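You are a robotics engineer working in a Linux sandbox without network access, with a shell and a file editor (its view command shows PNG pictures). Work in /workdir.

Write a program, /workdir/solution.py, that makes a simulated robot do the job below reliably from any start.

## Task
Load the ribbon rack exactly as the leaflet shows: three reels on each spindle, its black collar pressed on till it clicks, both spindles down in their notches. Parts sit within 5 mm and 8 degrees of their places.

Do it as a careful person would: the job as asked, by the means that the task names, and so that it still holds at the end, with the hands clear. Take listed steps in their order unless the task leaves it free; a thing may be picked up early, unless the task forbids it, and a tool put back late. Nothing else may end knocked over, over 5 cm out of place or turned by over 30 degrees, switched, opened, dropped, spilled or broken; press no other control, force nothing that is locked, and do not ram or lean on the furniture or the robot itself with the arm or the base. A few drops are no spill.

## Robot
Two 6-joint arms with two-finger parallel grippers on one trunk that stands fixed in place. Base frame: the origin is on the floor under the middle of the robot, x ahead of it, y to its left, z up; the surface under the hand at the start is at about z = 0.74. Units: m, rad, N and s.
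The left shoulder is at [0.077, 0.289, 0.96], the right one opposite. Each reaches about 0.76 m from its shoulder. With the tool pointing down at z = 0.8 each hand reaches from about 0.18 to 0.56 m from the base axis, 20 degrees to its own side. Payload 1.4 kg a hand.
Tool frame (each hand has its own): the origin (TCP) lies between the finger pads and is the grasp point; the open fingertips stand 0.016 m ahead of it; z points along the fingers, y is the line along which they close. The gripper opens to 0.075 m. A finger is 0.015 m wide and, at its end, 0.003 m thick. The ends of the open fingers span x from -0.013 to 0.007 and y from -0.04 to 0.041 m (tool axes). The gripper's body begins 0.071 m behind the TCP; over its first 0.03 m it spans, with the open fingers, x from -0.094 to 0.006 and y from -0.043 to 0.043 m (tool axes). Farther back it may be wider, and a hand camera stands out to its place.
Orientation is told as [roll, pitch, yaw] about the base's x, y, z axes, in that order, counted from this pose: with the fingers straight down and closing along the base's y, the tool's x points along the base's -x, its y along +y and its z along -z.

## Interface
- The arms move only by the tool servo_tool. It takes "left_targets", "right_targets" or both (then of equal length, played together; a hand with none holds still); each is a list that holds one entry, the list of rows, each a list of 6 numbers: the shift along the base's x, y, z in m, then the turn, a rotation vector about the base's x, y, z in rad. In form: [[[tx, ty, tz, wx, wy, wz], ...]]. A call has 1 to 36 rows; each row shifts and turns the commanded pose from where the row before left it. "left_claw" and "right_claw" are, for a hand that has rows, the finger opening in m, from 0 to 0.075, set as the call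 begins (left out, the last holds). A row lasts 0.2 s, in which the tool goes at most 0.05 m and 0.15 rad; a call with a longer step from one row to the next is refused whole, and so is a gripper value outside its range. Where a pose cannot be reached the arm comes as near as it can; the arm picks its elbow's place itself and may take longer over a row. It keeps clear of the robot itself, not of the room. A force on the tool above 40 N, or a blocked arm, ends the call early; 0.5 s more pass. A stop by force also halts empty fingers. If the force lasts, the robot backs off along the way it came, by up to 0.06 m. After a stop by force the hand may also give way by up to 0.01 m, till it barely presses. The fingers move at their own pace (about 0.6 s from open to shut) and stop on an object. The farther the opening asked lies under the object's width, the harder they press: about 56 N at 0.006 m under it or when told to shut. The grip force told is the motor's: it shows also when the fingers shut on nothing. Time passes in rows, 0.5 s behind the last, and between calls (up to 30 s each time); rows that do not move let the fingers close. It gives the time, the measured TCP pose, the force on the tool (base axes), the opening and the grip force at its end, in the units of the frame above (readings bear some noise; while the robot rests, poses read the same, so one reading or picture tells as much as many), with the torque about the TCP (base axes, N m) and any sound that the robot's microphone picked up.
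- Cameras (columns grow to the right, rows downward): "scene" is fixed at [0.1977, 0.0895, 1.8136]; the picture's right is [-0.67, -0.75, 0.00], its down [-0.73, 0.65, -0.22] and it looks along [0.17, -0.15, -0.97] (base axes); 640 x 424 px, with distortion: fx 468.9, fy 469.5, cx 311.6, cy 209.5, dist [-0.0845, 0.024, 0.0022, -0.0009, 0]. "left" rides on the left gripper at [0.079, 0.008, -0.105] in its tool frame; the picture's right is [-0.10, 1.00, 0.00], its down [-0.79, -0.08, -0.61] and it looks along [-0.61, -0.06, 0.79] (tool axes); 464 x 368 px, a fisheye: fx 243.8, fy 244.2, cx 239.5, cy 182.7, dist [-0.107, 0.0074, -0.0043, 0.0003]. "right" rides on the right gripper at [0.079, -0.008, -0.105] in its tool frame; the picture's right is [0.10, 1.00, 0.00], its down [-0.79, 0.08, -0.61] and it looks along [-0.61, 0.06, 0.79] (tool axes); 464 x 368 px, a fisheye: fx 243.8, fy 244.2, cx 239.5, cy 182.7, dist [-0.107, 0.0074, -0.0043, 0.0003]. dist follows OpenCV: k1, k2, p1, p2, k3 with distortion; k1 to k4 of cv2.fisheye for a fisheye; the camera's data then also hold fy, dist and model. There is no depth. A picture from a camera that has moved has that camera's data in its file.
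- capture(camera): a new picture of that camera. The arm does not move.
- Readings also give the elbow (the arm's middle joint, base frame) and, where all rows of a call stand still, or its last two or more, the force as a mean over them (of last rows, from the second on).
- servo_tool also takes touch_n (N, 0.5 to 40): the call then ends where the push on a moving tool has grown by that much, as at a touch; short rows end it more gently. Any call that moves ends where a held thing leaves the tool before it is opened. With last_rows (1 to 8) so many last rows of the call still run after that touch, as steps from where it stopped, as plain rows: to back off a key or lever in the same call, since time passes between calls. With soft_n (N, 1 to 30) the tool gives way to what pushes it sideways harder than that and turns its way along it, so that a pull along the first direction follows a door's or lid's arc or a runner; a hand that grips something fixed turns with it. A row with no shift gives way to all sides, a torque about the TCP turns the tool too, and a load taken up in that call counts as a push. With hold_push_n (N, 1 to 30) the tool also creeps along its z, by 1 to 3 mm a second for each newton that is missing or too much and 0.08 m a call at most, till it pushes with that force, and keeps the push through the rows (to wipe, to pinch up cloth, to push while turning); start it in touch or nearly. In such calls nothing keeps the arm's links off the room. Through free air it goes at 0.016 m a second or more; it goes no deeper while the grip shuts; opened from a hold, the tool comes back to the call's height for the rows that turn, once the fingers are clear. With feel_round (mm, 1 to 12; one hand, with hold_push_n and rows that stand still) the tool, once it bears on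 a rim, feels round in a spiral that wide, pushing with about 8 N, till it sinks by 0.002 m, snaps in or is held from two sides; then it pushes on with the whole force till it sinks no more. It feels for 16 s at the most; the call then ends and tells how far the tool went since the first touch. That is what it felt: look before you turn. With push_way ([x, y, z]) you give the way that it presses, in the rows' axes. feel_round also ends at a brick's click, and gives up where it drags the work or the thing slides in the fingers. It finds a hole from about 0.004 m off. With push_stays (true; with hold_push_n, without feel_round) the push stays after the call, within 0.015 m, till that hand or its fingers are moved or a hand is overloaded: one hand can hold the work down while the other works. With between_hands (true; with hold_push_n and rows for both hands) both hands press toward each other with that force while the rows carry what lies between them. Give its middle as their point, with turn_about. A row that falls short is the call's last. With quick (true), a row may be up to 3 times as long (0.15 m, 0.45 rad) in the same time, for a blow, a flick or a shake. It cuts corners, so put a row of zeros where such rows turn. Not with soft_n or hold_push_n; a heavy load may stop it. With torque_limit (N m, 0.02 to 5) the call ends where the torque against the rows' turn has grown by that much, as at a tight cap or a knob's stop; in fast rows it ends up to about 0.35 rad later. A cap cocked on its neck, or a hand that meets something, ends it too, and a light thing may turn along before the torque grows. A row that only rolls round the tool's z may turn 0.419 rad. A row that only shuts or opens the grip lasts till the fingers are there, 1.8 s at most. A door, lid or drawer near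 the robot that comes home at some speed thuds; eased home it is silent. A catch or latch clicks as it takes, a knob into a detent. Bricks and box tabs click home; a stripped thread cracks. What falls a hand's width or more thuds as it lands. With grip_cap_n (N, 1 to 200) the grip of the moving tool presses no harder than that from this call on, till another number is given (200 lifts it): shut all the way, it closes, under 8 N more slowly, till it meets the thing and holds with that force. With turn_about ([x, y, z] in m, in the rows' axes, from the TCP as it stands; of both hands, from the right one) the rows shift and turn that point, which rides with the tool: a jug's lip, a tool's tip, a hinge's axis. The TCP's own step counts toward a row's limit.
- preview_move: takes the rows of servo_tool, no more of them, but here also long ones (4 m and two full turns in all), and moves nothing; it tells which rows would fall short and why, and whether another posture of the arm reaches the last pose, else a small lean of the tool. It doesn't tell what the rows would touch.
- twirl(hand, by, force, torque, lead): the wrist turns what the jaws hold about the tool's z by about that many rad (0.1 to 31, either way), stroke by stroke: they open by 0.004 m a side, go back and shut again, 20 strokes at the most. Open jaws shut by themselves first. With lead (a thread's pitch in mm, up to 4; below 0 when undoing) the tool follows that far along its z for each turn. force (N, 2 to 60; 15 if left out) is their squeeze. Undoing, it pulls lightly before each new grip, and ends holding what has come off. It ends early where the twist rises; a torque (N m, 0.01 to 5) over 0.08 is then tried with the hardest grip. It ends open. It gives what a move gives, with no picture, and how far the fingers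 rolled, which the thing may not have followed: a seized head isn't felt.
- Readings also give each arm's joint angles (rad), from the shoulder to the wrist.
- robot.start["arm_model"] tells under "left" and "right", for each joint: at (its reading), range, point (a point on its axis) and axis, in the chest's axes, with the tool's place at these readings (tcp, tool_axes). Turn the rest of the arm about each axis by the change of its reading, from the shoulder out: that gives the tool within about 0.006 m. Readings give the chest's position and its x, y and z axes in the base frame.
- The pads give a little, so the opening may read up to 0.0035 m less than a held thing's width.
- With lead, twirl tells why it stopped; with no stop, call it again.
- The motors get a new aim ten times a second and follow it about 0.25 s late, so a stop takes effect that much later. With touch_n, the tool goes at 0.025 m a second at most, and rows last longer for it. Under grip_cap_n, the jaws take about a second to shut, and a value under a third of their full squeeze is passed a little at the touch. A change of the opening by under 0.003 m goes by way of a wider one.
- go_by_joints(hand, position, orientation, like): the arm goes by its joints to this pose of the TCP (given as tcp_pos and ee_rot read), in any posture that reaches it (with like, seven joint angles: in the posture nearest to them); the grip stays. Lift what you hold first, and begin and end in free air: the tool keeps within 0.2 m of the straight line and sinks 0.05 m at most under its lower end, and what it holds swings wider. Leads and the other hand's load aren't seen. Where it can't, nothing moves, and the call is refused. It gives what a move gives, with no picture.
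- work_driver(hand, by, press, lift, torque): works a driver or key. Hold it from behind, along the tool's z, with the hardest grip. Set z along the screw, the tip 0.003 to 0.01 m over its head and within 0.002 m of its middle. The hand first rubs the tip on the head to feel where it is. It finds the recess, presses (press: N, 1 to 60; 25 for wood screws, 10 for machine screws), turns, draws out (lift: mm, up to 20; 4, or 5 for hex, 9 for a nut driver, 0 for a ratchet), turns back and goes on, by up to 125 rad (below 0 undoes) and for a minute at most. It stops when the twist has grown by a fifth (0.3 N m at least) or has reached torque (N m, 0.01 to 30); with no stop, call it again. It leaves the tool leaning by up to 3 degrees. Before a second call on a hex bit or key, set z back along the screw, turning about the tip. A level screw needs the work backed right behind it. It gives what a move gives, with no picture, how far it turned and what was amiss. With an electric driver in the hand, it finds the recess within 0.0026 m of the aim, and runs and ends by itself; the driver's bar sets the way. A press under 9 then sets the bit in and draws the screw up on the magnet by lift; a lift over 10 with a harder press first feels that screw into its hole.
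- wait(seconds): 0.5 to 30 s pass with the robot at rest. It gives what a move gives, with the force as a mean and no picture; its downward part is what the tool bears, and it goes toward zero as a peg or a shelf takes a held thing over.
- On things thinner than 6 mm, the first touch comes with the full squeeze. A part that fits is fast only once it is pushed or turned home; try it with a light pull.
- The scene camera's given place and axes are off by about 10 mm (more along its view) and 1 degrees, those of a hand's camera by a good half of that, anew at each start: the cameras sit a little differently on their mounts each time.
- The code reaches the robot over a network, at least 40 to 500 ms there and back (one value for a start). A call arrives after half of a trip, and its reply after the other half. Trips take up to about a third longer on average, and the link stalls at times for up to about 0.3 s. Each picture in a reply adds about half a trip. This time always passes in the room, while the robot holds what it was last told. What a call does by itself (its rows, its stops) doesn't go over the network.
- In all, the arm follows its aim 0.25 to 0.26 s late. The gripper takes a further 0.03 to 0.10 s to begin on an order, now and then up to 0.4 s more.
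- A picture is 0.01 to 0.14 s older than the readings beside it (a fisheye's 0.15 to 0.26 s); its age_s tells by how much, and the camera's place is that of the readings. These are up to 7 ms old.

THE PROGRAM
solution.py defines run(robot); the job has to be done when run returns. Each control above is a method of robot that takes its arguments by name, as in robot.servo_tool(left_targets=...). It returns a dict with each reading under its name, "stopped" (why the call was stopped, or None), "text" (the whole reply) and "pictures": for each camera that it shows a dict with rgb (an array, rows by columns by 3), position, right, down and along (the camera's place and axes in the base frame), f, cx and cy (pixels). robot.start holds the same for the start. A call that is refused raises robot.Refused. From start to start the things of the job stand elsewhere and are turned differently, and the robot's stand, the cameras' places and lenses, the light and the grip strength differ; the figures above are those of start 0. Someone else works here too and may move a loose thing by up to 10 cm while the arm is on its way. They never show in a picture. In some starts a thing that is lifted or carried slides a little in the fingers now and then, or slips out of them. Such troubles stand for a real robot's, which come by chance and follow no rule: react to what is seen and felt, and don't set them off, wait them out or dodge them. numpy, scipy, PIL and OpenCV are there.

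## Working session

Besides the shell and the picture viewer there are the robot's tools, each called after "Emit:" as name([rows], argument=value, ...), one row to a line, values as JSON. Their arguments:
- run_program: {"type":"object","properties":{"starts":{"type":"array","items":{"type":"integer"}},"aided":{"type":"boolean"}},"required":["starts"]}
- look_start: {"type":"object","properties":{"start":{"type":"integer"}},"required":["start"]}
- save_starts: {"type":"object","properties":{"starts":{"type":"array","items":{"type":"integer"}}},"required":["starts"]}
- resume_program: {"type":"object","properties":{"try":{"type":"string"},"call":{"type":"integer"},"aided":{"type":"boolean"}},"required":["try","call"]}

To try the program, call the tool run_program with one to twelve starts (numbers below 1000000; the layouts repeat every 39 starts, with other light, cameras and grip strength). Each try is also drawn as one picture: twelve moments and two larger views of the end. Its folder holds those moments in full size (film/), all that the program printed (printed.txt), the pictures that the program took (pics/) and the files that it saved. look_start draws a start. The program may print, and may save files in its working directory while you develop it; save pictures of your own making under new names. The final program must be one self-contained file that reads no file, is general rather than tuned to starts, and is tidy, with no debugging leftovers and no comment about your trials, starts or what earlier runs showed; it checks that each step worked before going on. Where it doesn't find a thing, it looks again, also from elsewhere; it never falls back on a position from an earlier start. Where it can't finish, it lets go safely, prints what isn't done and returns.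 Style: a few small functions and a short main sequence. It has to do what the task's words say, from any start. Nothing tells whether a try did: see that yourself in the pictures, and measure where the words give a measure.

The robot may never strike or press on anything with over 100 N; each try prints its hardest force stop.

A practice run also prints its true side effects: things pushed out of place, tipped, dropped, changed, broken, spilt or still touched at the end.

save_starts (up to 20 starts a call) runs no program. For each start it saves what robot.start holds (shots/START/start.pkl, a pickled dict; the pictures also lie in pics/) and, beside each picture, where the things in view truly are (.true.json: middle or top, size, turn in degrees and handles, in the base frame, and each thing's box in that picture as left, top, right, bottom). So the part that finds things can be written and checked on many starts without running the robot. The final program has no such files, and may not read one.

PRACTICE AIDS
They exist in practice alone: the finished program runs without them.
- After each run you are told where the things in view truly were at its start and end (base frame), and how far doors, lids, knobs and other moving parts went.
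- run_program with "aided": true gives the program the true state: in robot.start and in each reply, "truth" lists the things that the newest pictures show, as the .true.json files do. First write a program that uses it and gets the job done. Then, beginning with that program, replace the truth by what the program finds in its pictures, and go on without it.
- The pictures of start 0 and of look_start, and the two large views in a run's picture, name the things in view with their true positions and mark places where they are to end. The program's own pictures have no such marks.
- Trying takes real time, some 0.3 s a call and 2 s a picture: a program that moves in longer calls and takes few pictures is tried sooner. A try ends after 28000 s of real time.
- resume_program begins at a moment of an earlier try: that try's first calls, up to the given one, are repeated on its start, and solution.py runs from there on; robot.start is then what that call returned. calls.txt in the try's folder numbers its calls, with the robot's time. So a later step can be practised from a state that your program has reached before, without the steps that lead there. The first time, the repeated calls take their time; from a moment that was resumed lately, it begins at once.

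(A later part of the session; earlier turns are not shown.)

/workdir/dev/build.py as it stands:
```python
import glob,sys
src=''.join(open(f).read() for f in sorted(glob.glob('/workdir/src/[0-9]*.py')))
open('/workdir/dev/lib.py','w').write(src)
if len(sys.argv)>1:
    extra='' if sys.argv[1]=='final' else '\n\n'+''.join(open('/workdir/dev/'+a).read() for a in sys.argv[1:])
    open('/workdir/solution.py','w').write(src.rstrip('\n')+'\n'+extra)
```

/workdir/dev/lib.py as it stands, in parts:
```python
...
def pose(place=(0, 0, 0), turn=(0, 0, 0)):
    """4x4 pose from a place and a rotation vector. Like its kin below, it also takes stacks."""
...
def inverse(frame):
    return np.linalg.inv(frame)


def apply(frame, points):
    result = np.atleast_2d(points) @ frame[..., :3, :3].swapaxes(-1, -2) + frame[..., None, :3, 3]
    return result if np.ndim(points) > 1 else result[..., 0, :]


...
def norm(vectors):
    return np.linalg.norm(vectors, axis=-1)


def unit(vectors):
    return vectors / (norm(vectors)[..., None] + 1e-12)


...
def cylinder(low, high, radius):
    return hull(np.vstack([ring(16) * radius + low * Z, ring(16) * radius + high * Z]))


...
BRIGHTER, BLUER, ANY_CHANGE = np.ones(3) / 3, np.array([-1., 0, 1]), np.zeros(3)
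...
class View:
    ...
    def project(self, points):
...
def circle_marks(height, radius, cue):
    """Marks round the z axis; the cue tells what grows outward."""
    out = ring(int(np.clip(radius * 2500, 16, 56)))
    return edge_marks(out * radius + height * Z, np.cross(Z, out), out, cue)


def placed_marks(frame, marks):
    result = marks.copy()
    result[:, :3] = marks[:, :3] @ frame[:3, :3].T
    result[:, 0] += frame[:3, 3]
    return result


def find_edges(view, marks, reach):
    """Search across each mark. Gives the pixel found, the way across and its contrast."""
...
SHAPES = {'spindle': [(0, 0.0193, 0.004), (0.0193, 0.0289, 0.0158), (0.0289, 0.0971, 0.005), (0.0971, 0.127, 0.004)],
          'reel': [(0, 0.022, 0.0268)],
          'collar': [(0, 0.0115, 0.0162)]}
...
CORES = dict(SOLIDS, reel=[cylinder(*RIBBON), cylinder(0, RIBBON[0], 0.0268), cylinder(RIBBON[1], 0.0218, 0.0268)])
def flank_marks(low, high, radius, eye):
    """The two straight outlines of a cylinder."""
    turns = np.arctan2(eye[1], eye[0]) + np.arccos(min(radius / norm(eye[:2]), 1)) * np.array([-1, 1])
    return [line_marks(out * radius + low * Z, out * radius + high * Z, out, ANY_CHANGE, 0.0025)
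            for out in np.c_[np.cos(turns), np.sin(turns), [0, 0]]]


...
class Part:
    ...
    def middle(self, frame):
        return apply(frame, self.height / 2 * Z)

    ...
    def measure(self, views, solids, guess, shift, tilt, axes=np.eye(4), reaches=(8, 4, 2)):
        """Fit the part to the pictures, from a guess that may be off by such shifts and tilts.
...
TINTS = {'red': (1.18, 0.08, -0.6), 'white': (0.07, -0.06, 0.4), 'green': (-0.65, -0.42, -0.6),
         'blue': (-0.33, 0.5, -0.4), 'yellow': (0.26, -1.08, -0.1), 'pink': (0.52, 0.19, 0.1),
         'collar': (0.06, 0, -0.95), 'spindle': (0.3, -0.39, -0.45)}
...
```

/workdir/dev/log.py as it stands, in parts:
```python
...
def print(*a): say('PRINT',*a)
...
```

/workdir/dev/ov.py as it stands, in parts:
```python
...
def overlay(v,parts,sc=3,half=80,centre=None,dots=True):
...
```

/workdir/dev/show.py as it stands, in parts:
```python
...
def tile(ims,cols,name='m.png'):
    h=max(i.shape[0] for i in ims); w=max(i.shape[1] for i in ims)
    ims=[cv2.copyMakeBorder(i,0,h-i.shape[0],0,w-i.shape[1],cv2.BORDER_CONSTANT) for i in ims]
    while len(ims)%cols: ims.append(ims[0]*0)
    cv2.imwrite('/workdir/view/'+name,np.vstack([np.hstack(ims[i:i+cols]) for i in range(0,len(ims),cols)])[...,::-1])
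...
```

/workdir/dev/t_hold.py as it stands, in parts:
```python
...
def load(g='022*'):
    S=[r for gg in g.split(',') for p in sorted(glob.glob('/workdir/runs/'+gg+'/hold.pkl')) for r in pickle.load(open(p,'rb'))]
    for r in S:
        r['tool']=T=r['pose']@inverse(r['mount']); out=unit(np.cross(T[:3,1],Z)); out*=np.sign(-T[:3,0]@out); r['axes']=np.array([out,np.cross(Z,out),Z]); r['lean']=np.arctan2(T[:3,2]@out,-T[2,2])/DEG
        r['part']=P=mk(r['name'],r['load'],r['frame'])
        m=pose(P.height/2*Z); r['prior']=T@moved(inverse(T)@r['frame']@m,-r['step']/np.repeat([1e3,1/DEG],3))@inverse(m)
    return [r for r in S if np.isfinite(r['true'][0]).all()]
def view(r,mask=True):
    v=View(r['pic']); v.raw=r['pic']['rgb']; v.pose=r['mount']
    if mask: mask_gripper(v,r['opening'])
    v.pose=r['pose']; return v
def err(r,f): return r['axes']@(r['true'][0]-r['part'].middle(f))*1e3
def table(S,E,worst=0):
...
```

```bash
cd /workdir && cat dev/tr.py dev/sum.py dev/dry.py; ls runs | tail -30; python3 dev/sum.py "022*"
```

```text
"""tr.py run name calls... : true places (board frame, mm) of things with that in their name"""
import sys; sys.path.insert(0,'/workdir/dev')
from lib import *
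from show import rec
np.set_printoptions(precision=1,suppress=True,linewidth=200)
def true_board(d):
    b=[t for r in [d['start']]+[c[2] for c in d['calls']] for t in r.get('truth',[]) if 'board' in t['name']][0]
    return inverse(pose((*b['centre'][:2],.749),(b['yaw']+90)*DEG*Z))
if __name__=='__main__':
  d=rec(sys.argv[1]); B=true_board(d)
  for c in map(int,sys.argv[3:]):
    r=d['calls'][c-1][2] if c else d['start']
    print(c,*['%s %s t%s y%s;'%(t['name'].replace('ribbon ','').replace('wooden ','')[:7],(apply(B,np.array(t['centre']))*1e3).round(),t.get('tilt'),t['yaw']) for t in r.get('truth',[]) if any(k in t['name'] for k in sys.argv[2].split(','))])
"""sum.py glob : one line a try + its setbacks"""
import sys,glob,re,pickle,numpy as np; sys.path.insert(0,'/workdir/dev')
from lib import *
for p in sorted(x for g in sys.argv[1].split(',') for x in glob.glob('/workdir/runs/'+g)):
    L=open(p+'/log.txt').read().splitlines(); d=pickle.load(open(p+'/rec.pkl','rb')); T=d['calls'][-1][2].get('truth',[]); v=''
    b=[t for r in [d['start']]+[c[2] for c in d['calls']] for t in r.get('truth',[]) if 'board' in t['name']]
    if b:
        B=inverse(pose((*b[0]['centre'][:2],.749),(b[0]['yaw']+90)*DEG*Z)); P=[(t['name'],apply(B,np.array(t['centre']))) for t in T]; bad=[]
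        for names,n in zip(RECIPE,NOTCHES):
            for name,y in zip(('spindle',*names),(.0007,.0235,.001,-.0215,-.0395)):
                e=min([norm(x-n-y*Y) for nm,x in P if name in nm]+[9])
                if e>.004: bad.append('%s:%.0f'%(name,e*1e3))
        rk=[norm((x-(.02,0,0))[:2])*1e3 for nm,x in P if 'rack' in nm]
        v=('OK' if not bad else 'BAD '+' '.join(bad))+(' rack moved %.0f'%rk[0] if rk and rk[0]>1.5 else '')
    puts=[]
    for l in L:
        if ' PUT ' in l: puts.append([l.split()[0],l.split()[3][:3],[]])
        m=re.search(r'RIM (\w+) (\w+) (\d+) False',l)
        if m: puts[-1][2].append(m[2][0]+m[3])
    st=int(p.split('start')[-1]); print('==',p[14:],'layout',st%39,v,'|',L[-1].strip()[:11],'| takes',sum('TAKE' in l for l in L),'| pecks',sum(len(x[2]) for x in puts),*['%s@%s:%dx%s'%(n,c,len(r),r[-1]) for c,n,r in puts if len(r)>2],'| snaps',sum("'snap'" in l for l in L),*[re.search("'heard': '(.*?)'",l)[1]+'@'+l.split()[0] for l in L if "'heard'" in l and "'snap'" not in l])
    seen=set()
    for i,l in enumerate(L):
        if ('PRINT' in l or 'SEEK' in l) and l[11:] not in seen: seen.add(l[11:]); print('  ',l[:150].replace('PRINT Setback: ',''))
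        if 'CRASH' in l: print('  ',' / '.join(x.strip() for x in L[i:-1] if x.strip())[-330:])
"""kinematic dry run with perfect sight"""
import sys; sys.path.insert(0,'/workdir/dev')
from t_plan import *
import lib
class Fake:
    Refused=RuntimeError
    def __init__(s): s.rows=0; s.calls=0; s.minslack=9
    def servo_tool(s,**k):
        c=s.cell; st=dict(c.state); st['stopped']=None; st['text']=''; s.calls+=1
        for a in c.arms:
            if a.name+'_targets' in k:
                rows=np.array(k[a.name+'_targets'][0]); assert len(rows)<=36
                if norm(rows[:,:3]).max()>.05 or norm(rows[:,3:]).max()>.15: raise RuntimeError('row too long %s %s'%(norm(rows[:,:3]).max(),norm(rows[:,3:]).max()))
                T=a.reading
                for r in rows:
                    T=moved(T,r); s.minslack=min(s.minslack,leeway(joint_angles(a.side,T)))
                s.rows+=len(rows)
                st[a.name+'_tcp_pos']=T[:3,3]; st[a.name+'_ee_rot']=Rotation.from_matrix((T@inverse(DOWN))[:3,:3]).as_euler('xyz')
                if a.name+'_claw' in k: st[a.name+'_opening']=k[a.name+'_claw'] or s.width
        return st
def dry(s):
    r=Fake(); c=r.cell=truth_cell(s,r); out=[]; t=time.time()
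    lib.Cell.__new__=lambda cls,*a: c
    lib.Cell.__init__=lambda *a: None
    lib.Cell.survey=lambda c: out.append('views %d'%sum(len(c.inspect(p)) for p in OUTLOOKS))
    lib.Cell.confirm=lambda *a: None
    lib.locate=lambda v,p,g,*a: (g,1)
    lib.Arm.look=lambda *a,**k: None
    lib.Part.measure=lambda p,v,so,g,*a,**k: (g,1)
    def bd(a,f): c.clicks+=1
    lib.Arm.bear_down=bd
    def tk(cell,m): r.width=style_of(m.part).width; out.append(desc(m)); take(cell,m)
    lib.take=tk
    seen=[]
    def pr(x):
        if x not in seen: seen.append(x); out.append('**'+x)
    lib.print=pr
    lib.run(r)
    print(s,' '.join(out),'| calls %d sim %.0fs slack %.2f cpu %.0fs'%(r.calls,r.rows*.2+r.calls*.7,r.minslack,time.time()-t),flush=True)
    lib.Cell.__new__=lambda cls,*a: object.__new__(cls)
for s in eval(sys.argv[1]):
    if os.path.exists('/workdir/shots/%d/views.pkl'%s): dry(s)
017_start58
018_start59
018_start60
018_start61
018_start62
018_start63
018_start64
018_start65
018_start66
018_start67
018_start68
018_start69
018_start70
019_start63
020_start63
020_start69
020_start70
021_start70
022_start71
022_start72
022_start73
022_start74
022_start75
022_start76
022_start77
022_start78
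022_start79
022_start80
022_start81
022_start82
== 022_start71 layout 32 OK | 327   648s  | takes 14 | pecks 3 | snaps 2
    210   411s the yellow part sits askew in the fingers.
== 022_start72 layout 33 OK | 422   679s  | takes 15 | pecks 16 gre@115:12xr99 | snaps 2
== 022_start73 layout 34 OK | 409   751s  | takes 14 | pecks 16 red@45:7xr99 spi@219:7xl19 | snaps 2
    346   622s the pink part is not where it was.
== 022_start74 layout 35 OK | 450   737s  | takes 14 | pecks 18 whi@74:12xr99 | snaps 2
== 022_start75 layout 36 OK | 429   779s  | takes 17 | pecks 10 blu@224:4xr99 pin@326:4xr99 | snaps 2
     80   179s the white part is not where it was.
== 022_start76 layout 37 OK | 323   592s  | takes 14 | pecks 5 | snaps 2
     44    98s the red part is not where it was.
== 022_start77 layout 38 OK | 384   656s  | takes 16 | pecks 4 | snaps 2
== 022_start78 layout 0 OK | 562  1045s  | takes 16 | pecks 35 red@50:7xr99 whi@114:4xr128 yel@329:7xr99 pin@416:12xr99 | snaps 2
     21    58s the collar part is not where it was.
== 022_start79 layout 1 OK | 477   923s  | takes 19 | pecks 16 gre@168:7xr99 blu@289:9xr99 | snaps 2
     22    67s the collar part is not where it was.
     24    72s SEEK collar
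== 022_start80 layout 2 BAD red:5 spindle:81 blue:174 yellow:149 pink:115 collar:83 rack moved 3 | 294   461s  | takes 12 | pecks 6 blu@208:5xr99 | snaps 1
    287   446s the pink part lies otherwise than planned.
    293   461s no hand gets the pink part to its place.
   y", line 1488, in persist / recover(cell) / ~~~~~~~^^^^^^ / File "solution.py", line 1565, in <lambda> / new=lambda *a,**k: f(old,*a,**k) / ~^^^^^^^^^^^^ / File "solution.py", line 1631, in _ / if D['n']>int(open('/workdir/dev/maxset.txt').read()): raise KeyError('dev limit') / ^^^^^^^^^^^^^^^^^^^^^^^^^^^ / KeyError: 'dev limit'
== 022_start81 layout 3 BAD spindle:4 yellow:4 collar:5 | 608  1054s  | takes 17 | pecks 32 spi@28:4xr19 gre@163:15xr99 col@332:6xr128 col@540:3xr128 | snaps 2
     17    36s SEEK white
    116   234s the white part lies otherwise than planned.
    283   491s the green part does not go down.
== 022_start82 layout 4 OK | 525   940s  | takes 14 | pecks 29 gre@115:15xr128 blu@329:7xr99 | snaps 2
     68   147s the white part is not where it was.
    226   389s the green part does not go down.
```

```bash
cd /workdir && cat dev/ov.py dev/show.py && python3 dev/build.py && time python3 dev/t_hold.py
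```

```text
"""ov.py run cols half calls... : noted views with the fitted parts drawn -> view/m.png"""
import sys; sys.path.insert(0,'/workdir/dev')
from lib import *
from show import rec,tile
def noted(d,call):
    n=[x for x in d['notes'] if x['call']==call][0]; v=View(d['calls'][call-1][2]['pictures'][n['cam']])
    st=[c[2] for c in d['calls'][:call] if c[0]!='capture'][-1]
    v.pose=n['mount']; mask_gripper(v,st[n['cam']+'_opening']); v.pose=n['pose']; v.tool=n['pose']@inverse(n['mount']); v.note=n; v.raw=d['calls'][call-1][2]['pictures'][n['cam']]['rgb']; v.state=st; return v
def mk(name,load,frame):
    p=Part(name); p.load=[Part(n) for n in load]; p.pose=frame; return p
def overlay(v,parts,sc=3,half=80,centre=None,dots=True):
    im=cv2.resize(np.clip(v.raw*1.25,0,255).astype(np.uint8),None,fx=sc,fy=sc,interpolation=cv2.INTER_CUBIC)
    solids=[s for p in parts for s in p.solids(p.pose)]
    for part,col in zip(parts,[(0,255,0),(255,0,255),(0,255,255)]*5):
        m=part.marks(v,part.pose,[s for p in parts if p is not part for s in p.solids(p.pose)])
        if dots:
          for p in v.project(m[:,0]): cv2.circle(im,tuple(np.round((p+.5)*sc-.5).astype(int).tolist()),1,col,-1)
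    if centre is None: centre=parts[0].middle(parts[0].pose) if parts else v.tool[:3,3]
    c=((v.project(centre[None])[0])*sc).astype(int)
    im=cv2.copyMakeBorder(im,*[half*sc*2]*4,cv2.BORDER_CONSTANT); c=np.clip(c+half*sc*2,half*sc,[im.shape[1]-half*sc,im.shape[0]-half*sc])
    return im[c[1]-half*sc:c[1]+half*sc,c[0]-half*sc:c[0]+half*sc].copy()
if __name__=='__main__':
    d=rec(sys.argv[1]); ims=[]; half=int(sys.argv[3]); sc=max(1,240//half)
    for c in sys.argv[4:]:
        v=noted(d,abs(int(c))); im=overlay(v,[mk(*p) for p in v.note['parts']][:2],sc,half,dots=int(c)>0); cv2.putText(im,c,(3,14),0,.5,(255,255,0),1); ims.append(im)
    tile(ims,int(sys.argv[2]))
"""show.py run scale cols call[:x0,y0,x1,y1] ... -> view/m.png"""
import sys,pickle,glob,cv2,numpy as np
def folder(run):
    a,_,b=run.partition('/'); return glob.glob('/workdir/runs/%03d_start%s'%(int(a),b or '*'))[0]
def rec(run): return pickle.load(open(folder(run)+'/rec.pkl','rb'))
def tile(ims,cols,name='m.png'):
    h=max(i.shape[0] for i in ims); w=max(i.shape[1] for i in ims)
    ims=[cv2.copyMakeBorder(i,0,h-i.shape[0],0,w-i.shape[1],cv2.BORDER_CONSTANT) for i in ims]
    while len(ims)%cols: ims.append(ims[0]*0)
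    cv2.imwrite('/workdir/view/'+name,np.vstack([np.hstack(ims[i:i+cols]) for i in range(0,len(ims),cols)])[...,::-1])
if __name__=='__main__':
    d=rec(sys.argv[1]); sc=float(sys.argv[2]); ims=[]; A=sys.argv[4:]
    caps=[i+1 for i,c in enumerate(d['calls']) if c[0]=='capture']
    if len(A)==1 and '-' in A[0]: a,b=map(int,A[0].split('-')); A=[str(c) for c in caps if a<=c<=b]
    for a in A:
        n,_,c=a.partition(':'); n=min(caps,key=lambda k:abs(k-int(n)))
        cam,p=list(d['calls'][n-1][2]['pictures'].items())[0]; im=p['rgb']
        if c: c=list(map(int,c.split(','))); im=im[c[1]:c[3],c[0]:c[2]]
        im=cv2.resize(im,None,fx=sc,fy=sc,interpolation=cv2.INTER_CUBIC if sc>=1 else cv2.INTER_AREA)
        cv2.putText(im,'%d %s'%(n,cam),(3,14),0,0.5,(255,255,0),1); ims.append(im)
    tile(ims,int(sys.argv[3]))
229
as run
  reel    -99.. -5 n 15 median [ 0.1 -0.3 -0.9] std [0.42, 0.33, 0.47] max out 0.8
  reel     -5..  5 n  9 median [ 0.8  0.1 -1.4] std [0.24, 0.4, 0.41] max out 1.2
  reel      5.. 15 n 78 median [ 1.4  0.  -1.5] std [0.47, 0.35, 0.67] max out 2.8
  reel     15.. 27 n 46 median [ 1.2  0.1 -1.1] std [1.9, 0.39, 1.01] max out 7.3
  reel     27..199 n  5 median [ 6.1  0.  -1.7] std [3.72, 0.53, 1.07] max out 11.4
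  collar  -99.. -5 n 11 median [-0.6 -0.2  1.8] std [0.33, 0.49, 0.8] max out 1.4
  collar    5.. 15 n 14 median [-0.7 -0.1  1.2] std [0.5, 0.33, 0.53] max out 1.7
  collar   15.. 27 n 16 median [-0.7  0.5  0.7] std [0.96, 1.36, 0.78] max out 3.0
  collar   27..199 n  2 median [-0.8 -0.   0.5] std [0.07, 0.33, 0.16] max out 0.8
  spindle -99.. -5 n  3 median [ 0.7 -0.3  2.6] std [0.24, 0.35, 0.68] max out 0.9
  spindle   5.. 15 n 14 median [-0.3  0.   0.1] std [1.18, 0.39, 0.84] max out 2.7
  spindle  15.. 27 n  5 median [0.7 0.1 0.9] std [0.56, 0.31, 0.7] max out 1.4
  spindle  27..199 n 11 median [0.4 0.1 0.5] std [0.63, 0.34, 0.93] max out 1.7
red 1.15±0.34  white 1.14±0.38  green 1.42±2.33  blue 1.53±0.36  yellow 1.43±0.60  pink 1.80±0.44  collar -0.67±0.78  spindle -0.11±1.21  
prior (from the grip)
  reel    -99.. -5 n 13 median [ 0.4 -0.  -0.8] std [0.69, 0.36, 1.14] max out 1.4
  reel     -5..  5 n  6 median [ 0.8  0.  -0.5] std [0.68, 0.36, 0.82] max out 2.0
  reel      5.. 15 n 42 median [ 1.  -0.  -0.6] std [0.75, 0.33, 0.6] max out 3.5
  reel     15.. 27 n 31 median [ 0.9  0.2 -0.6] std [1.8, 0.38, 1.34] max out 7.5
  reel     27..199 n  5 median [ 1.4  0.3 -0. ] std [1.12, 0.35, 1.12] max out 2.4
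  collar  -99.. -5 n  7 median [-0.9 -0.1  0.8] std [0.87, 0.32, 0.44] max out 2.2
  collar    5.. 15 n 12 median [-0.   0.2  0.9] std [0.66, 0.35, 0.44] max out 1.3
  collar   15.. 27 n 10 median [-0.5  0.3  1.4] std [1.12, 1.13, 0.8] max out 3.3
  collar   27..199 n  2 median [-1.6  0.   1.2] std [0.6, 0.48, 0.3] max out 2.2
  spindle -99.. -5 n  3 median [0.8 0.2 2.9] std [1.0, 0.2, 1.23] max out 3.0
  spindle   5.. 15 n 10 median [-0.4  0.1  0.6] std [0.38, 0.3, 1.77] max out 1.0
  spindle  15.. 27 n  4 median [-0.   0.2  1.1] std [0.69, 0.26, 0.44] max out 1.3
  spindle  27..199 n  9 median [-0.3  0.1  0.7] std [1.06, 0.25, 1.0] max out 2.7
red 0.55±0.47  white 0.95±0.80  green 0.94±2.22  blue 1.01±0.56  yellow 1.07±1.05  pink 1.11±0.78  collar -0.16±0.92  spindle -0.31±0.57  
[(82, 231, 'green', 22, [7.5, 1.0, -6.9]), (81, 288, 'green', 26, [7.2, 0.2, -4.0]), (81, 542, 'collar', 20, [-1.0, 4.0, 3.4]), (71, 251, 'pink', 10, [3.5, -0.1, -1.1]), (76, 276, 'collar', 21, [-3.3, 1.0, 0.7]), (79, 387, 'yellow', 20, [3.4, 0.1, -0.6]), (76, 173, 'spindle', -15, [3.0, 0.2, 5.1]), (74, 311, 'yellow', 9, [2.9, 0.3, -0.6])]
unmasked
  reel    -99.. -5 n 13 median [ 0.2 -0.3 -0.9] std [0.33, 0.34, 0.34] max out 0.9
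  reel     -5..  5 n  6 median [ 0.7  0.1 -1.2] std [0.12, 0.42, 0.46] max out 1.0
  reel      5.. 15 n 42 median [ 1.2 -0.1 -1.3] std [0.43, 0.34, 0.47] max out 1.9
  reel     15.. 27 n 31 median [ 1.4  0.1 -1.1] std [1.18, 0.36, 0.62] max out 6.8
  reel     27..199 n  5 median [ 1.9 -0.  -0.4] std [3.44, 0.36, 1.0] max out 9.0
  collar  -99.. -5 n  7 median [-0.7 -0.3  2. ] std [0.34, 0.44, 0.63] max out 1.5
  collar    5.. 15 n 12 median [-1.2 -0.2  1.8] std [0.53, 0.31, 0.49] max out 2.2
  collar   15.. 27 n 10 median [-1.4  0.3  1.3] std [0.68, 1.16, 0.66] max out 3.2
  collar   27..199 n  2 median [-1.6  0.   0.9] std [0.09, 0.46, 0.07] max out 1.7
  spindle -99.. -5 n  3 median [ 0.7 -0.3  3.2] std [0.28, 0.35, 0.44] max out 0.9
  spindle   5.. 15 n 10 median [-0.2  0.2  0.2] std [0.43, 0.36, 1.07] max out 1.2
  spindle  15.. 27 n  4 median [0.3 0.1 0.6] std [0.52, 0.27, 0.21] max out 1.1
  spindle  27..199 n  9 median [0.4 0.1 0.4] std [0.6, 0.34, 0.53] max out 1.7
red 0.74±0.17  white 1.14±0.38  green 1.24±1.55  blue 1.58±0.32  yellow 1.36±0.54  pink 1.65±0.29  collar -1.25±0.64  spindle -0.10±0.53  
[(75, 70, 'white', 37, [9.0, -0.7, -2.7]), (82, 231, 'green', 22, [6.8, 0.7, -3.4]), (78, 396, 'pink', 40, [6.6, -0.0, -1.6]), (81, 542, 'collar', 20, [-3.2, 3.8, 3.2]), (81, 288, 'green', 26, [4.3, 0.3, -2.5]), (76, 276, 'collar', 21, [-2.6, 1.1, 1.3]), (79, 387, 'yellow', 20, [2.6, -0.2, -1.8]), (74, 328, 'yellow', 19, [2.4, 0.1, -1.9])]
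real	0m10.348s
user	0m9.283s
sys	0m1.217s
```

```bash
cd /workdir && cat > dev/x_look.py <<'E'
from t_hold import *
S=[r for r in load() if not r['load'] and r['k']==1]
want=eval(sys.argv[1]); ims=[]
for nm,lo,hi,k in want:
    r=[r for r in S if r['name']==nm and lo<=r['lean']<hi][k]
    v=view(r,False); P=r['part']; P.pose=pose(r['true'][0]-P.middle(r['frame']))@r['frame']
    im=overlay(v,[P],3,105,dots=len(sys.argv)<3); cv2.putText(im,'%d@%d %.0f'%(r['st'],r['call'],r['lean']),(3,14),0,.5,(255,255,0),1); ims.append(im)
tile(ims,3)
E
python3 dev/x_look.py "[('red',5,15,0),('green',15,27,0),('pink',5,15,0),('white',5,15,0),('collar',5,15,0),('collar',15,27,1)]"
```

```text
(no output)
```

View /workdir/view/m.png

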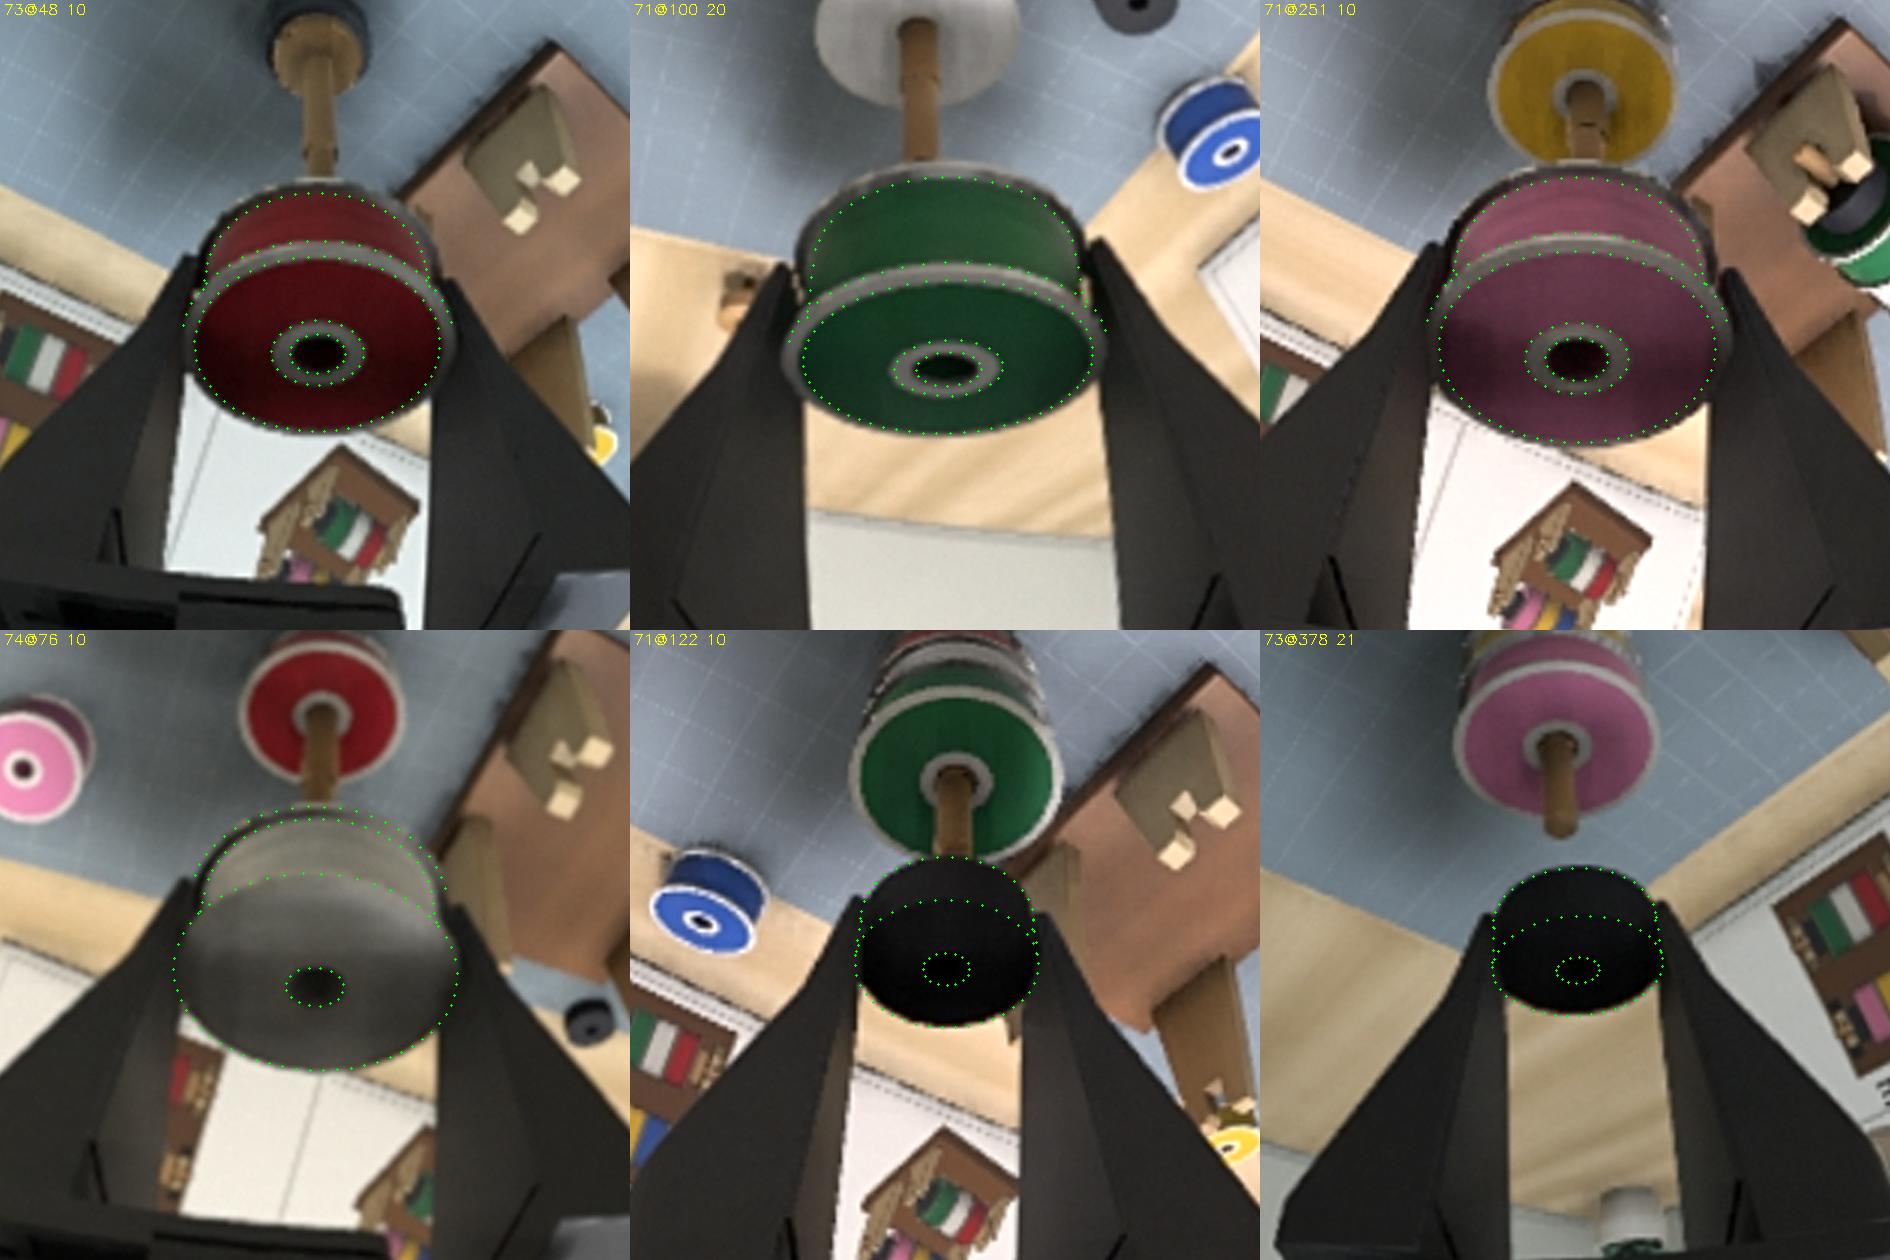

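```bash
cd /workdir && cat > dev/x_res.py <<'E'
from t_hold import *
S=[r for r in load() if not r['load'] and r['lean']<27 and r['part'].kind!='spindle']
import collections
R=collections.defaultdict(list)
for r in S:
    v=view(r,False); P=r['part']
    # orientation refit with the position pinned at the truth
    g=pose(r['true'][0]-P.middle(r['frame']))@r['frame']
    if norm(r['true'][0]-P.middle(r['frame']))>.0035: continue
    f=P.measure([v],[],g,(0.0004,)*3,(0.02,.03,.02),r['tool'])[0]
    eye=apply(inverse(f),v.eye); e=unit(eye*[1,1,0])
    if P.kind=='reel':
        C={'bore':(.0218,.0054,BRIGHTER),'hub':(.0218,.009,-BRIGHTER),'label':(.0218,.0241,BRIGHTER),'toprim':(.0218,.0268,ANY_CHANGE),'under':(.0209,.0268,ANY_CHANGE),'low':(.0011,.024,ANY_CHANGE),'lowrim':(0,.0268,ANY_CHANGE)}
    else: C={'bore':(.0115,.0041,BRIGHTER),'top':(.0115,.0162,BRIGHTER),'low':(0,.0162,BRIGHTER)}
    for cn,c in C.items():
        m=circle_marks(*c); face=m[:,2]@e; m=placed_marks(f,m)
        found,across,con=find_edges(v,m,2); px=v.project(m[:,0]); miss=((found-px)*across).sum(1)
        for sec,sel in(('near',face>.7),('nside',(face>.2)&(face<=.7)),('side',abs(face)<=.2),('fside',(face<-.2)&(face>=-.7)),('far',face<-.7)):
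            ok=sel&(con>.08)
            if ok.sum()>1: R[P.kind,cn,sec,P.name].append(np.mean(miss[ok]))
for kind,names in(('reel',('red','green','blue','yellow','pink','white')),('collar',('collar',))):
  for cn in dict.fromkeys(k[1] for k in R if k[0]==kind):
    for sec in('near','nside','side','fside','far'):
        if cn in('under','low','lowrim') and sec in('fside','far'): continue
        print('%-6s %-6s %-5s'%(kind,cn,sec),*['%s %+.2f±%.2f(%2d)'%(n[:3],np.median(x),np.std(x),len(x)) if (x:=R.get((kind,cn,sec,n))) else ' '*18 for n in names])
E
python3 dev/x_res.py
```

```text
reel   bore   near  red -0.08±0.14(24) gre -0.11±0.19(25) blu -0.09±0.14(26) yel -0.14±0.23(25) pin -0.17±0.16(15) whi +0.35±0.23(23)
reel   bore   nside red -0.11±0.14(24) gre -0.07±0.18(25) blu -0.10±0.16(26) yel -0.06±0.17(25) pin -0.18±0.16(15) whi +0.08±0.21(23)
reel   bore   side  red -0.21±0.16(24) gre -0.21±0.24(25) blu -0.31±0.21(26) yel -0.18±0.15(25) pin -0.25±0.13(15) whi -0.05±0.20(23)
reel   bore   fside red -0.28±0.20(24) gre -0.31±0.42(25) blu -0.28±0.20(26) yel -0.24±0.27(25) pin -0.18±0.17(15) whi +0.01±0.10(23)
reel   bore   far   red -0.44±0.22(24) gre -0.44±0.56(24) blu -0.35±0.28(26) yel -0.30±0.42(25) pin -0.06±0.22(15) whi -0.06±0.16(23)
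reel   hub    near  red -0.25±0.13(24) gre -0.22±0.14(25) blu -0.27±0.13(26) yel -0.24±0.15(25) pin -0.54±0.15(15)                   
reel   hub    nside red -0.09±0.11(24) gre -0.05±0.11(25) blu -0.12±0.12(26) yel -0.11±0.13(25) pin -0.28±0.08(13)                   
reel   hub    side  red +0.03±0.16(24) gre -0.04±0.15(25) blu -0.10±0.17(26) yel -0.09±0.16(25) pin -0.01±0.12(15)                   
reel   hub    fside red +0.03±0.15(24) gre -0.08±0.17(25) blu -0.03±0.14(26) yel -0.01±0.22(25) pin -0.11±0.13(15)                   
reel   hub    far   red -0.07±0.16(24) gre -0.03±0.26(25) blu -0.08±0.21(26) yel -0.06±0.33(25) pin -0.11±0.21(15)                   
reel   label  near  red -0.28±0.22(24) gre -0.19±0.22(25) blu -0.28±0.15(26) yel -0.16±0.40(25) pin -0.16±0.20(15)                   
reel   label  nside red +0.07±0.10(24) gre +0.08±0.10(25) blu +0.05±0.06(26) yel +0.10±0.14(25) pin +0.14±0.07(15) whi -0.05±0.00( 1)
reel   label  side  red +0.21±0.07(24) gre +0.23±0.13(25) blu +0.23±0.10(26) yel +0.26±0.13(25) pin +0.37±0.13(15)                   
reel   label  fside red +0.21±0.35(24) gre +0.31±0.43(25) blu +0.26±0.49(26) yel +0.40±0.60(25) pin +0.56±0.23( 8)                   
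reel   label  far   red +1.11±0.57(24) gre +0.41±0.67(25) blu +1.07±0.53(25) yel +0.43±0.61(24) pin +1.61±0.79(12) whi +2.08±0.06(11)
reel   toprim near  red +1.34±0.47(24) gre +1.27±0.45(25) blu +1.37±0.24(26) yel +1.32±0.57(25) pin +0.50±0.43(15) whi +0.77±0.30(23)
reel   toprim nside red +0.24±0.20(24) gre +0.37±0.27(25) blu +0.31±0.17(26) yel +0.37±0.21(25) pin +0.35±0.24(15) whi +0.61±0.15(23)
reel   toprim side  red -0.50±0.41(24) gre -0.75±0.43(25) blu -0.51±0.34(26) yel -0.19±0.28(25) pin -0.30±0.37(15) whi -0.00±0.47(23)
reel   toprim fside red -0.36±0.32(24) gre -0.24±0.47(25) blu -0.32±0.31(26) yel -0.30±0.45(25) pin -0.13±0.21(15) whi +0.05±0.20(23)
reel   toprim far   red -0.65±0.41(24) gre -0.71±0.75(25) blu -0.71±0.46(26) yel -0.45±0.74(25) pin -0.32±0.30(15) whi +0.26±0.16(23)
reel   under  near  red +0.31±0.20(24) gre +0.22±0.18(25) blu +0.33±0.15(26) yel +0.22±0.33(25) pin +0.18±0.19(15) whi -0.23±0.22(23)
reel   under  nside red +0.09±0.19(24) gre +0.13±0.23(25) blu -0.01±0.18(26) yel +0.14±0.19(25) pin +0.05±0.24(15) whi +0.38±0.15(23)
reel   under  side  red -0.31±0.39(24) gre -0.37±0.45(25) blu -0.17±0.31(26) yel +0.33±0.31(25) pin -0.19±0.43(15) whi +0.30±0.35(23)
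reel   low    near  red +0.18±0.36(24) gre +0.14±0.37(25) blu +0.14±0.13(26) yel +0.09±0.32(25) pin +0.09±0.14(15) whi +0.31±0.40(23)
reel   low    nside red +0.56±0.25(24) gre +0.41±0.18(25) blu +0.67±0.24(26) yel +0.74±0.42(25) pin +0.67±0.22(15) whi +0.69±0.18(23)
reel   low    side  red +0.63±0.37(21) gre +0.70±0.57(23) blu +0.66±0.44(26) yel +0.96±0.58(22) pin +1.11±0.53(15) whi +1.22±0.35(19)
reel   lowrim near  red -1.03±0.51(24) gre -0.76±0.56(25) blu -1.07±0.38(26) yel -0.32±0.56(25) pin -0.64±0.51(15) whi -0.38±0.55(23)
reel   lowrim nside red -0.36±0.34(24) gre -0.30±0.28(25) blu -0.39±0.25(26) yel -0.27±0.32(25) pin -0.45±0.18(15) whi -0.31±0.31(23)
reel   lowrim side  red +0.05±0.44(24) gre -0.08±0.46(25) blu -0.23±0.22(26) yel -0.10±0.43(25) pin -0.47±0.51(15) whi -0.17±0.44(19)
collar bore   near  col +0.12±0.48(33)
collar bore   nside col -0.06±0.19(36)
collar bore   side  col -0.14±0.31(36)
collar bore   fside col -0.02±0.32(37)
collar bore   far   col +0.21±0.20(37)
collar top    near  col +0.01±0.44(28)
collar top    nside col +0.00±0.44(32)
collar top    side  col -1.18±0.63(36)
collar top    fside col -0.58±0.16(36)
collar top    far   col -0.05±0.18(36)
collar low    near  col -0.02±0.26(37)
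collar low    nside col -0.35±0.38(35)
collar low    side  col -0.28±0.60(30)
```

```bash
cd /workdir && cat > dev/x_opt.py <<'E'
from t_hold import *
import lib
S=[r for r in load() if not r['load'] and r['k']==1 and r['part'].kind!='spindle']
for r in S: r['v']=view(r,False)
P=dict(label=24.25,hub=8.95,bore=5.3,rib=24.4,low=1.1,under=20.9,far=-.3,col=16.0,white=27,face=21.8,ch=11.5)
def reel_marks(name, eye):
    rib=(P['low']/1e3,P['under']/1e3,P['rib']/1e3)
    marks, rim = flank_marks(*rib, eye), P['white']/1e3 if name=='white' else .0268
    for level, outward in zip(rib, (-1, 1)):
        beyond = (eye[2] - level) * outward
        border = circle_marks(level, rim if beyond > 0 else rib[2], ANY_CHANGE)
        facing = border[:, 2] @ eye > rim
        marks.append(border[facing])
        face = P['face']/1e3 if outward>0 else .0002
        if beyond > 0.2 * norm(eye[:2]):
            rings = [(P['bore']/1e3, BRIGHTER), (P['hub']/1e3, -BRIGHTER), (P['label']/1e3, BRIGHTER)]
            m=[circle_marks(face, *ring) for ring in rings[:1 if name == 'white' else 3]]
            if len(m)==3: m[2]=m[2][m[2][:,2]@unit(eye-face*Z)>P['far']]
            marks+=m
        if name == 'white':
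            marks.append(circle_marks(face if beyond > 0 else level, rim, ANY_CHANGE)[facing != (beyond > 0)])
    return marks
lib.reel_marks=reel_marks
def ev(sh=(0.0015, 0.0007, 0.0015),ti=(0.015, 0.03, 0.015),reaches=(8,4,2),kind=None,**k):
    old=dict(P); P.update(k)
    lib.SHAPES['collar']=[(0,P['ch']/1e3,P['col']/1e3)]; lib.CORES['collar']=[cylinder(*lib.SHAPES['collar'][0])]; lib.CORES['reel'][0]=cylinder(.0011,.0209,P['rib']/1e3)
    T=[r for r in S if kind in(None,r['part'].kind)]
    E=[err(r,r['part'].measure([r['v']],[],r['prior'],sh,ti,r['tool'],reaches)[0]) for r in T]; P.update(old); return T,np.array(E)
def short(tag,T,E):
    o=[]
    for nm in TINTS:
        i=[k for k,r in enumerate(T) if r['name']==nm and r['lean']<25]
        if i: o.append('%s %+.2f±%.2f'%(nm[:3],np.median(E[i,0]),1.48*np.median(abs(E[i,0]-np.median(E[i,0])))))
    i=[k for k,r in enumerate(T) if r['lean']<25]
    print('%-34s'%tag,*o,'| mean|out| %.2f z %+.2f >1.5: %d'%(np.minimum(abs(E[i,0]),2).mean(),np.median(E[i,2]),(abs(E[i,0])>1.5).sum()),flush=True)
if __name__=='__main__':
    table(*ev(),8)
    for k in [dict(far=-2),dict(far=-.5),dict(far=-.15),dict(far=0.),dict(label=24.4),dict(rib=24.6),dict(white=27.1),dict(reaches=(4,2)),dict(reaches=(6,3,2,2)),dict(sh=(.0008,.0007,.0008)),dict(ti=(.015,.06,.015)),dict(ti=(.015,.015,.015))]:
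        short(str(k),*ev(kind='reel',**k))
    for k in [{},dict(col=15.9),dict(col=15.8),dict(ch=11.8),dict(ch=12),dict(sh=(.0008,.0007,.0008))]: short(str(k),*ev(kind='collar',**k))
E
time python3 dev/x_opt.py
```

```text
  reel    -99.. -5 n 13 median [-0.2 -0.3 -0.3] std [0.37, 0.3, 0.34] max out 0.7
  reel     -5..  5 n  6 median [ 0.   0.1 -0.4] std [0.13, 0.41, 0.4] max out 0.3
  reel      5.. 15 n 42 median [ 0.4 -0.2 -0.5] std [0.43, 0.34, 0.38] max out 1.3
  reel     15.. 27 n 31 median [ 0.8  0.1 -0.7] std [1.23, 0.37, 0.66] max out 5.6
  reel     27..199 n  5 median [ 4.4  0.1 -1.5] std [3.4, 0.79, 1.04] max out 9.5
  collar  -99.. -5 n  7 median [-0.5 -0.2  0.7] std [0.32, 0.38, 0.63] max out 1.0
  collar    5.. 15 n 12 median [-0.4 -0.1  1.1] std [0.54, 0.3, 0.47] max out 1.7
  collar   15.. 27 n 10 median [-0.7  0.4  0.7] std [0.65, 1.16, 0.65] max out 2.4
  collar   27..199 n  2 median [-0.9  0.   0.6] std [0.09, 0.4, 0.14] max out 1.0
red -0.02±0.30  white 0.21±0.40  green 0.58±1.42  blue 0.82±0.33  yellow 0.68±0.96  pink 0.54±0.32  collar -0.56±0.61  
[(75, 70, 'white', 37, [9.5, -1.6, -2.8]), (82, 231, 'green', 22, [5.6, 0.7, -2.6]), (78, 396, 'pink', 40, [5.6, -0.0, -1.5]), (81, 542, 'collar', 20, [-2.4, 3.9, 2.6]), (77, 46, 'red', 40, [4.4, 0.8, -1.5]), (81, 288, 'green', 26, [3.7, 0.5, -2.3]), (79, 387, 'yellow', 20, [3.4, -0.3, -2.2]), (74, 328, 'yellow', 19, [2.8, 0.1, -1.6])]
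{'far': -2}                        red -0.04±0.21 whi +0.18±0.46 gre +0.40±0.57 blu +0.76±0.36 yel +0.49±0.67 pin +0.74±0.43 | mean|out| 0.52 z -0.64 >1.5: 3
{'far': -0.5}                      red +0.01±0.16 whi +0.18±0.46 gre +0.46±0.59 blu +0.80±0.28 yel +0.47±0.67 pin +0.52±0.53 | mean|out| 0.53 z -0.45 >1.5: 3
{'far': -0.15}                     red +0.02±0.22 whi +0.18±0.46 gre +0.47±0.62 blu +0.80±0.32 yel +0.49±0.68 pin +0.53±0.57 | mean|out| 0.54 z -0.48 >1.5: 3
{'far': 0.0}                       red +0.01±0.21 whi +0.18±0.46 gre +0.50±0.61 blu +0.85±0.34 yel +0.53±0.67 pin +0.49±0.55 | mean|out| 0.55 z -0.49 >1.5: 3
{'label': 24.4}                    red -0.18±0.28 whi +0.18±0.46 gre +0.23±0.56 blu +0.58±0.26 yel +0.26±0.70 pin +0.33±0.48 | mean|out| 0.46 z -0.21 >1.5: 3
{'rib': 24.6}                      red -0.12±0.30 whi -0.15±0.44 gre +0.35±0.62 blu +0.68±0.35 yel +0.26±0.76 pin +0.25±0.59 | mean|out| 0.51 z -0.38 >1.5: 5
{'white': 27.1}                    red +0.02±0.25 whi +0.03±0.45 gre +0.47±0.62 blu +0.81±0.34 yel +0.46±0.71 pin +0.50±0.54 | mean|out| 0.54 z -0.44 >1.5: 3
{'reaches': (4, 2)}                red +0.01±0.19 whi +0.20±0.52 gre +0.45±0.53 blu +0.71±0.33 yel +0.46±0.66 pin +0.51±0.49 | mean|out| 0.50 z -0.42 >1.5: 2
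{'reaches': (6, 3, 2, 2)}          red -0.03±0.15 whi +0.19±0.46 gre +0.41±0.48 blu +0.61±0.41 yel +0.37±0.59 pin +0.47±0.46 | mean|out| 0.43 z -0.42 >1.5: 1
{'sh': (0.0008, 0.0007, 0.0008)}   red +0.06±0.30 whi +0.23±0.41 gre +0.53±0.52 blu +0.69±0.20 yel +0.50±0.60 pin +0.54±0.52 | mean|out| 0.52 z -0.49 >1.5: 3
{'ti': (0.015, 0.06, 0.015)}       red -0.03±0.35 whi +0.18±0.44 gre +0.46±0.61 blu +0.85±0.30 yel +0.45±0.70 pin +0.51±0.56 | mean|out| 0.56 z -0.46 >1.5: 3
{'ti': (0.015, 0.015, 0.015)}      red +0.10±0.25 whi +0.18±0.52 gre +0.51±0.55 blu +0.80±0.28 yel +0.51±0.66 pin +0.53±0.51 | mean|out| 0.53 z -0.46 >1.5: 3
{}                                 col -0.51±0.36 | mean|out| 0.63 z +0.79 >1.5: 3
{'col': 15.9}                      col -0.22±0.38 | mean|out| 0.44 z +0.49 >1.5: 1
{'col': 15.8}                      col +0.17±0.49 | mean|out| 0.42 z +0.14 >1.5: 0
{'ch': 11.8}                       col -0.79±0.57 | mean|out| 0.92 z +1.32 >1.5: 5
{'ch': 12}                         col -1.09±0.65 | mean|out| 1.13 z +1.77 >1.5: 8
{'sh': (0.0008, 0.0007, 0.0008)}   col -0.47±0.40 | mean|out| 0.61 z +0.88 >1.5: 2
real	0m50.841s
user	0m48.900s
sys	0m2.106s
```

```bash
cd /workdir && cat > dev/x_o2.py <<'E'
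from x_opt import *
P.update(label=24.35,rib=24.5,far=-.5,col=15.85,white=26.9)
for k in [dict(reaches=(6,3,2,2)),dict(reaches=(6,3,2,2,2,2)),dict(reaches=(6,3,2,2),sh=(.003,.0007,.003)),dict(reaches=(6,3,2,2),far=-2),dict(reaches=(6,3,2,2),label=24.45),dict(reaches=(6,3,2,2),low=1.4),dict(reaches=(6,3,2,2),under=20.7),dict(reaches=(6,3,2,2),face=22,under=20.9)]:
    short(str(k)[20:],*ev(**k))
T,E=ev(reaches=(6,3,2,2)); table(T,E,8)
ims=[]
for k in np.argsort(-abs(E[:,0]))[:6]:
    r=T[k]; p=r['part']; p.pose=p.measure([r['v']],[],r['prior'],(0.0015, 0.0007, 0.0015), (0.015, 0.03, 0.015),r['tool'],(6,3,2,2))[0]
    im=overlay(r['v'],[p],4,70); cv2.putText(im,'%d@%d %.0f'%(r['st'],r['call'],r['lean']),(3,14),0,.5,(255,255,0),1); ims.append(im)
tile(ims,3)
E
time python3 dev/x_o2.py
```

```text
, 2)}                              red -0.31±0.16 whi +0.16±0.37 gre +0.13±0.49 blu +0.30±0.42 yel +0.10±0.56 pin +0.15±0.44 col -0.07±0.49 | mean|out| 0.38 z -0.15 >1.5: 4
, 2, 2, 2)}                        red -0.31±0.18 whi +0.16±0.37 gre +0.12±0.50 blu +0.32±0.41 yel +0.10±0.49 pin +0.16±0.36 col -0.06±0.50 | mean|out| 0.37 z -0.15 >1.5: 3
, 2), 'sh': (0.003, 0.0007, 0.003)} red -0.32±0.22 whi +0.12±0.39 gre +0.09±0.49 blu +0.30±0.42 yel +0.08±0.66 pin +0.12±0.43 col +0.01±0.54 | mean|out| 0.43 z -0.17 >1.5: 7
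, 2), 'far': -2}                   red -0.30±0.23 whi +0.16±0.37 gre +0.05±0.41 blu +0.32±0.37 yel +0.14±0.60 pin +0.43±0.30 col -0.07±0.49 | mean|out| 0.38 z -0.25 >1.5: 3
, 2), 'label': 24.45}              red -0.42±0.18 whi +0.16±0.37 gre +0.01±0.52 blu +0.20±0.41 yel -0.04±0.55 pin +0.05±0.33 col -0.07±0.49 | mean|out| 0.39 z +0.01 >1.5: 4
, 2), 'low': 1.4}                  red -0.11±0.15 whi +0.36±0.50 gre +0.32±0.43 blu +0.56±0.46 yel +0.28±0.54 pin +0.36±0.32 col -0.07±0.49 | mean|out| 0.40 z -0.23 >1.5: 2
, 2), 'under': 20.7}               red -0.31±0.19 whi +0.20±0.38 gre +0.10±0.46 blu +0.32±0.42 yel +0.09±0.54 pin +0.15±0.33 col -0.07±0.49 | mean|out| 0.37 z -0.13 >1.5: 3
, 2), 'face': 22, 'under': 20.9}   red -0.37±0.28 whi +0.03±0.41 gre +0.01±0.49 blu +0.22±0.42 yel -0.03±0.62 pin +0.04±0.45 col -0.07±0.49 | mean|out| 0.38 z +0.08 >1.5: 4
  reel    -99.. -5 n 13 median [-0.1 -0.3 -0.5] std [0.32, 0.3, 0.34] max out 0.6
  reel     -5..  5 n  6 median [-0.2  0.1 -0.1] std [0.12, 0.4, 0.43] max out 0.3
  reel      5.. 15 n 42 median [ 0.1 -0.2 -0.2] std [0.39, 0.35, 0.33] max out 0.8
  reel     15.. 27 n 31 median [ 0.2  0.1 -0.3] std [1.41, 0.38, 0.79] max out 5.4
  reel     27..199 n  5 median [ 2.3  0.2 -0.8] std [3.83, 0.89, 1.12] max out 9.8
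  collar  -99.. -5 n  7 median [-0.2 -0.2 -0.1] std [0.35, 0.38, 0.69] max out 0.6
  collar    5.. 15 n 12 median [ 0.1 -0.1  0.5] std [0.53, 0.28, 0.44] max out 1.1
  collar   15.. 27 n 10 median [-0.1  0.5  0.3] std [0.6, 1.16, 0.61] max out 1.7
  collar   27..199 n  2 median [-0.2  0.   0.3] std [0.1, 0.39, 0.22] max out 0.3
red -0.35±0.14  white 0.25±0.40  green 0.20±1.45  blue 0.43±0.32  yellow 0.12±1.34  pink 0.20±0.26  collar -0.02±0.58  
[(75, 70, 'white', 37, [9.8, -1.6, -2.8]), (78, 396, 'pink', 40, [6.0, -0.1, -1.6]), (82, 231, 'green', 22, [5.4, 0.6, -2.5]), (79, 387, 'yellow', 20, [5.2, 0.0, -3.2]), (81, 542, 'collar', 20, [-1.7, 3.9, 2.1]), (81, 288, 'green', 26, [3.2, 0.4, -2.2]), (77, 46, 'red', 40, [2.3, 1.2, -0.8]), (74, 328, 'yellow', 19, [1.6, 0.0, -1.0])]
real	0m38.849s
user	0m37.524s
sys	0m1.536s
```

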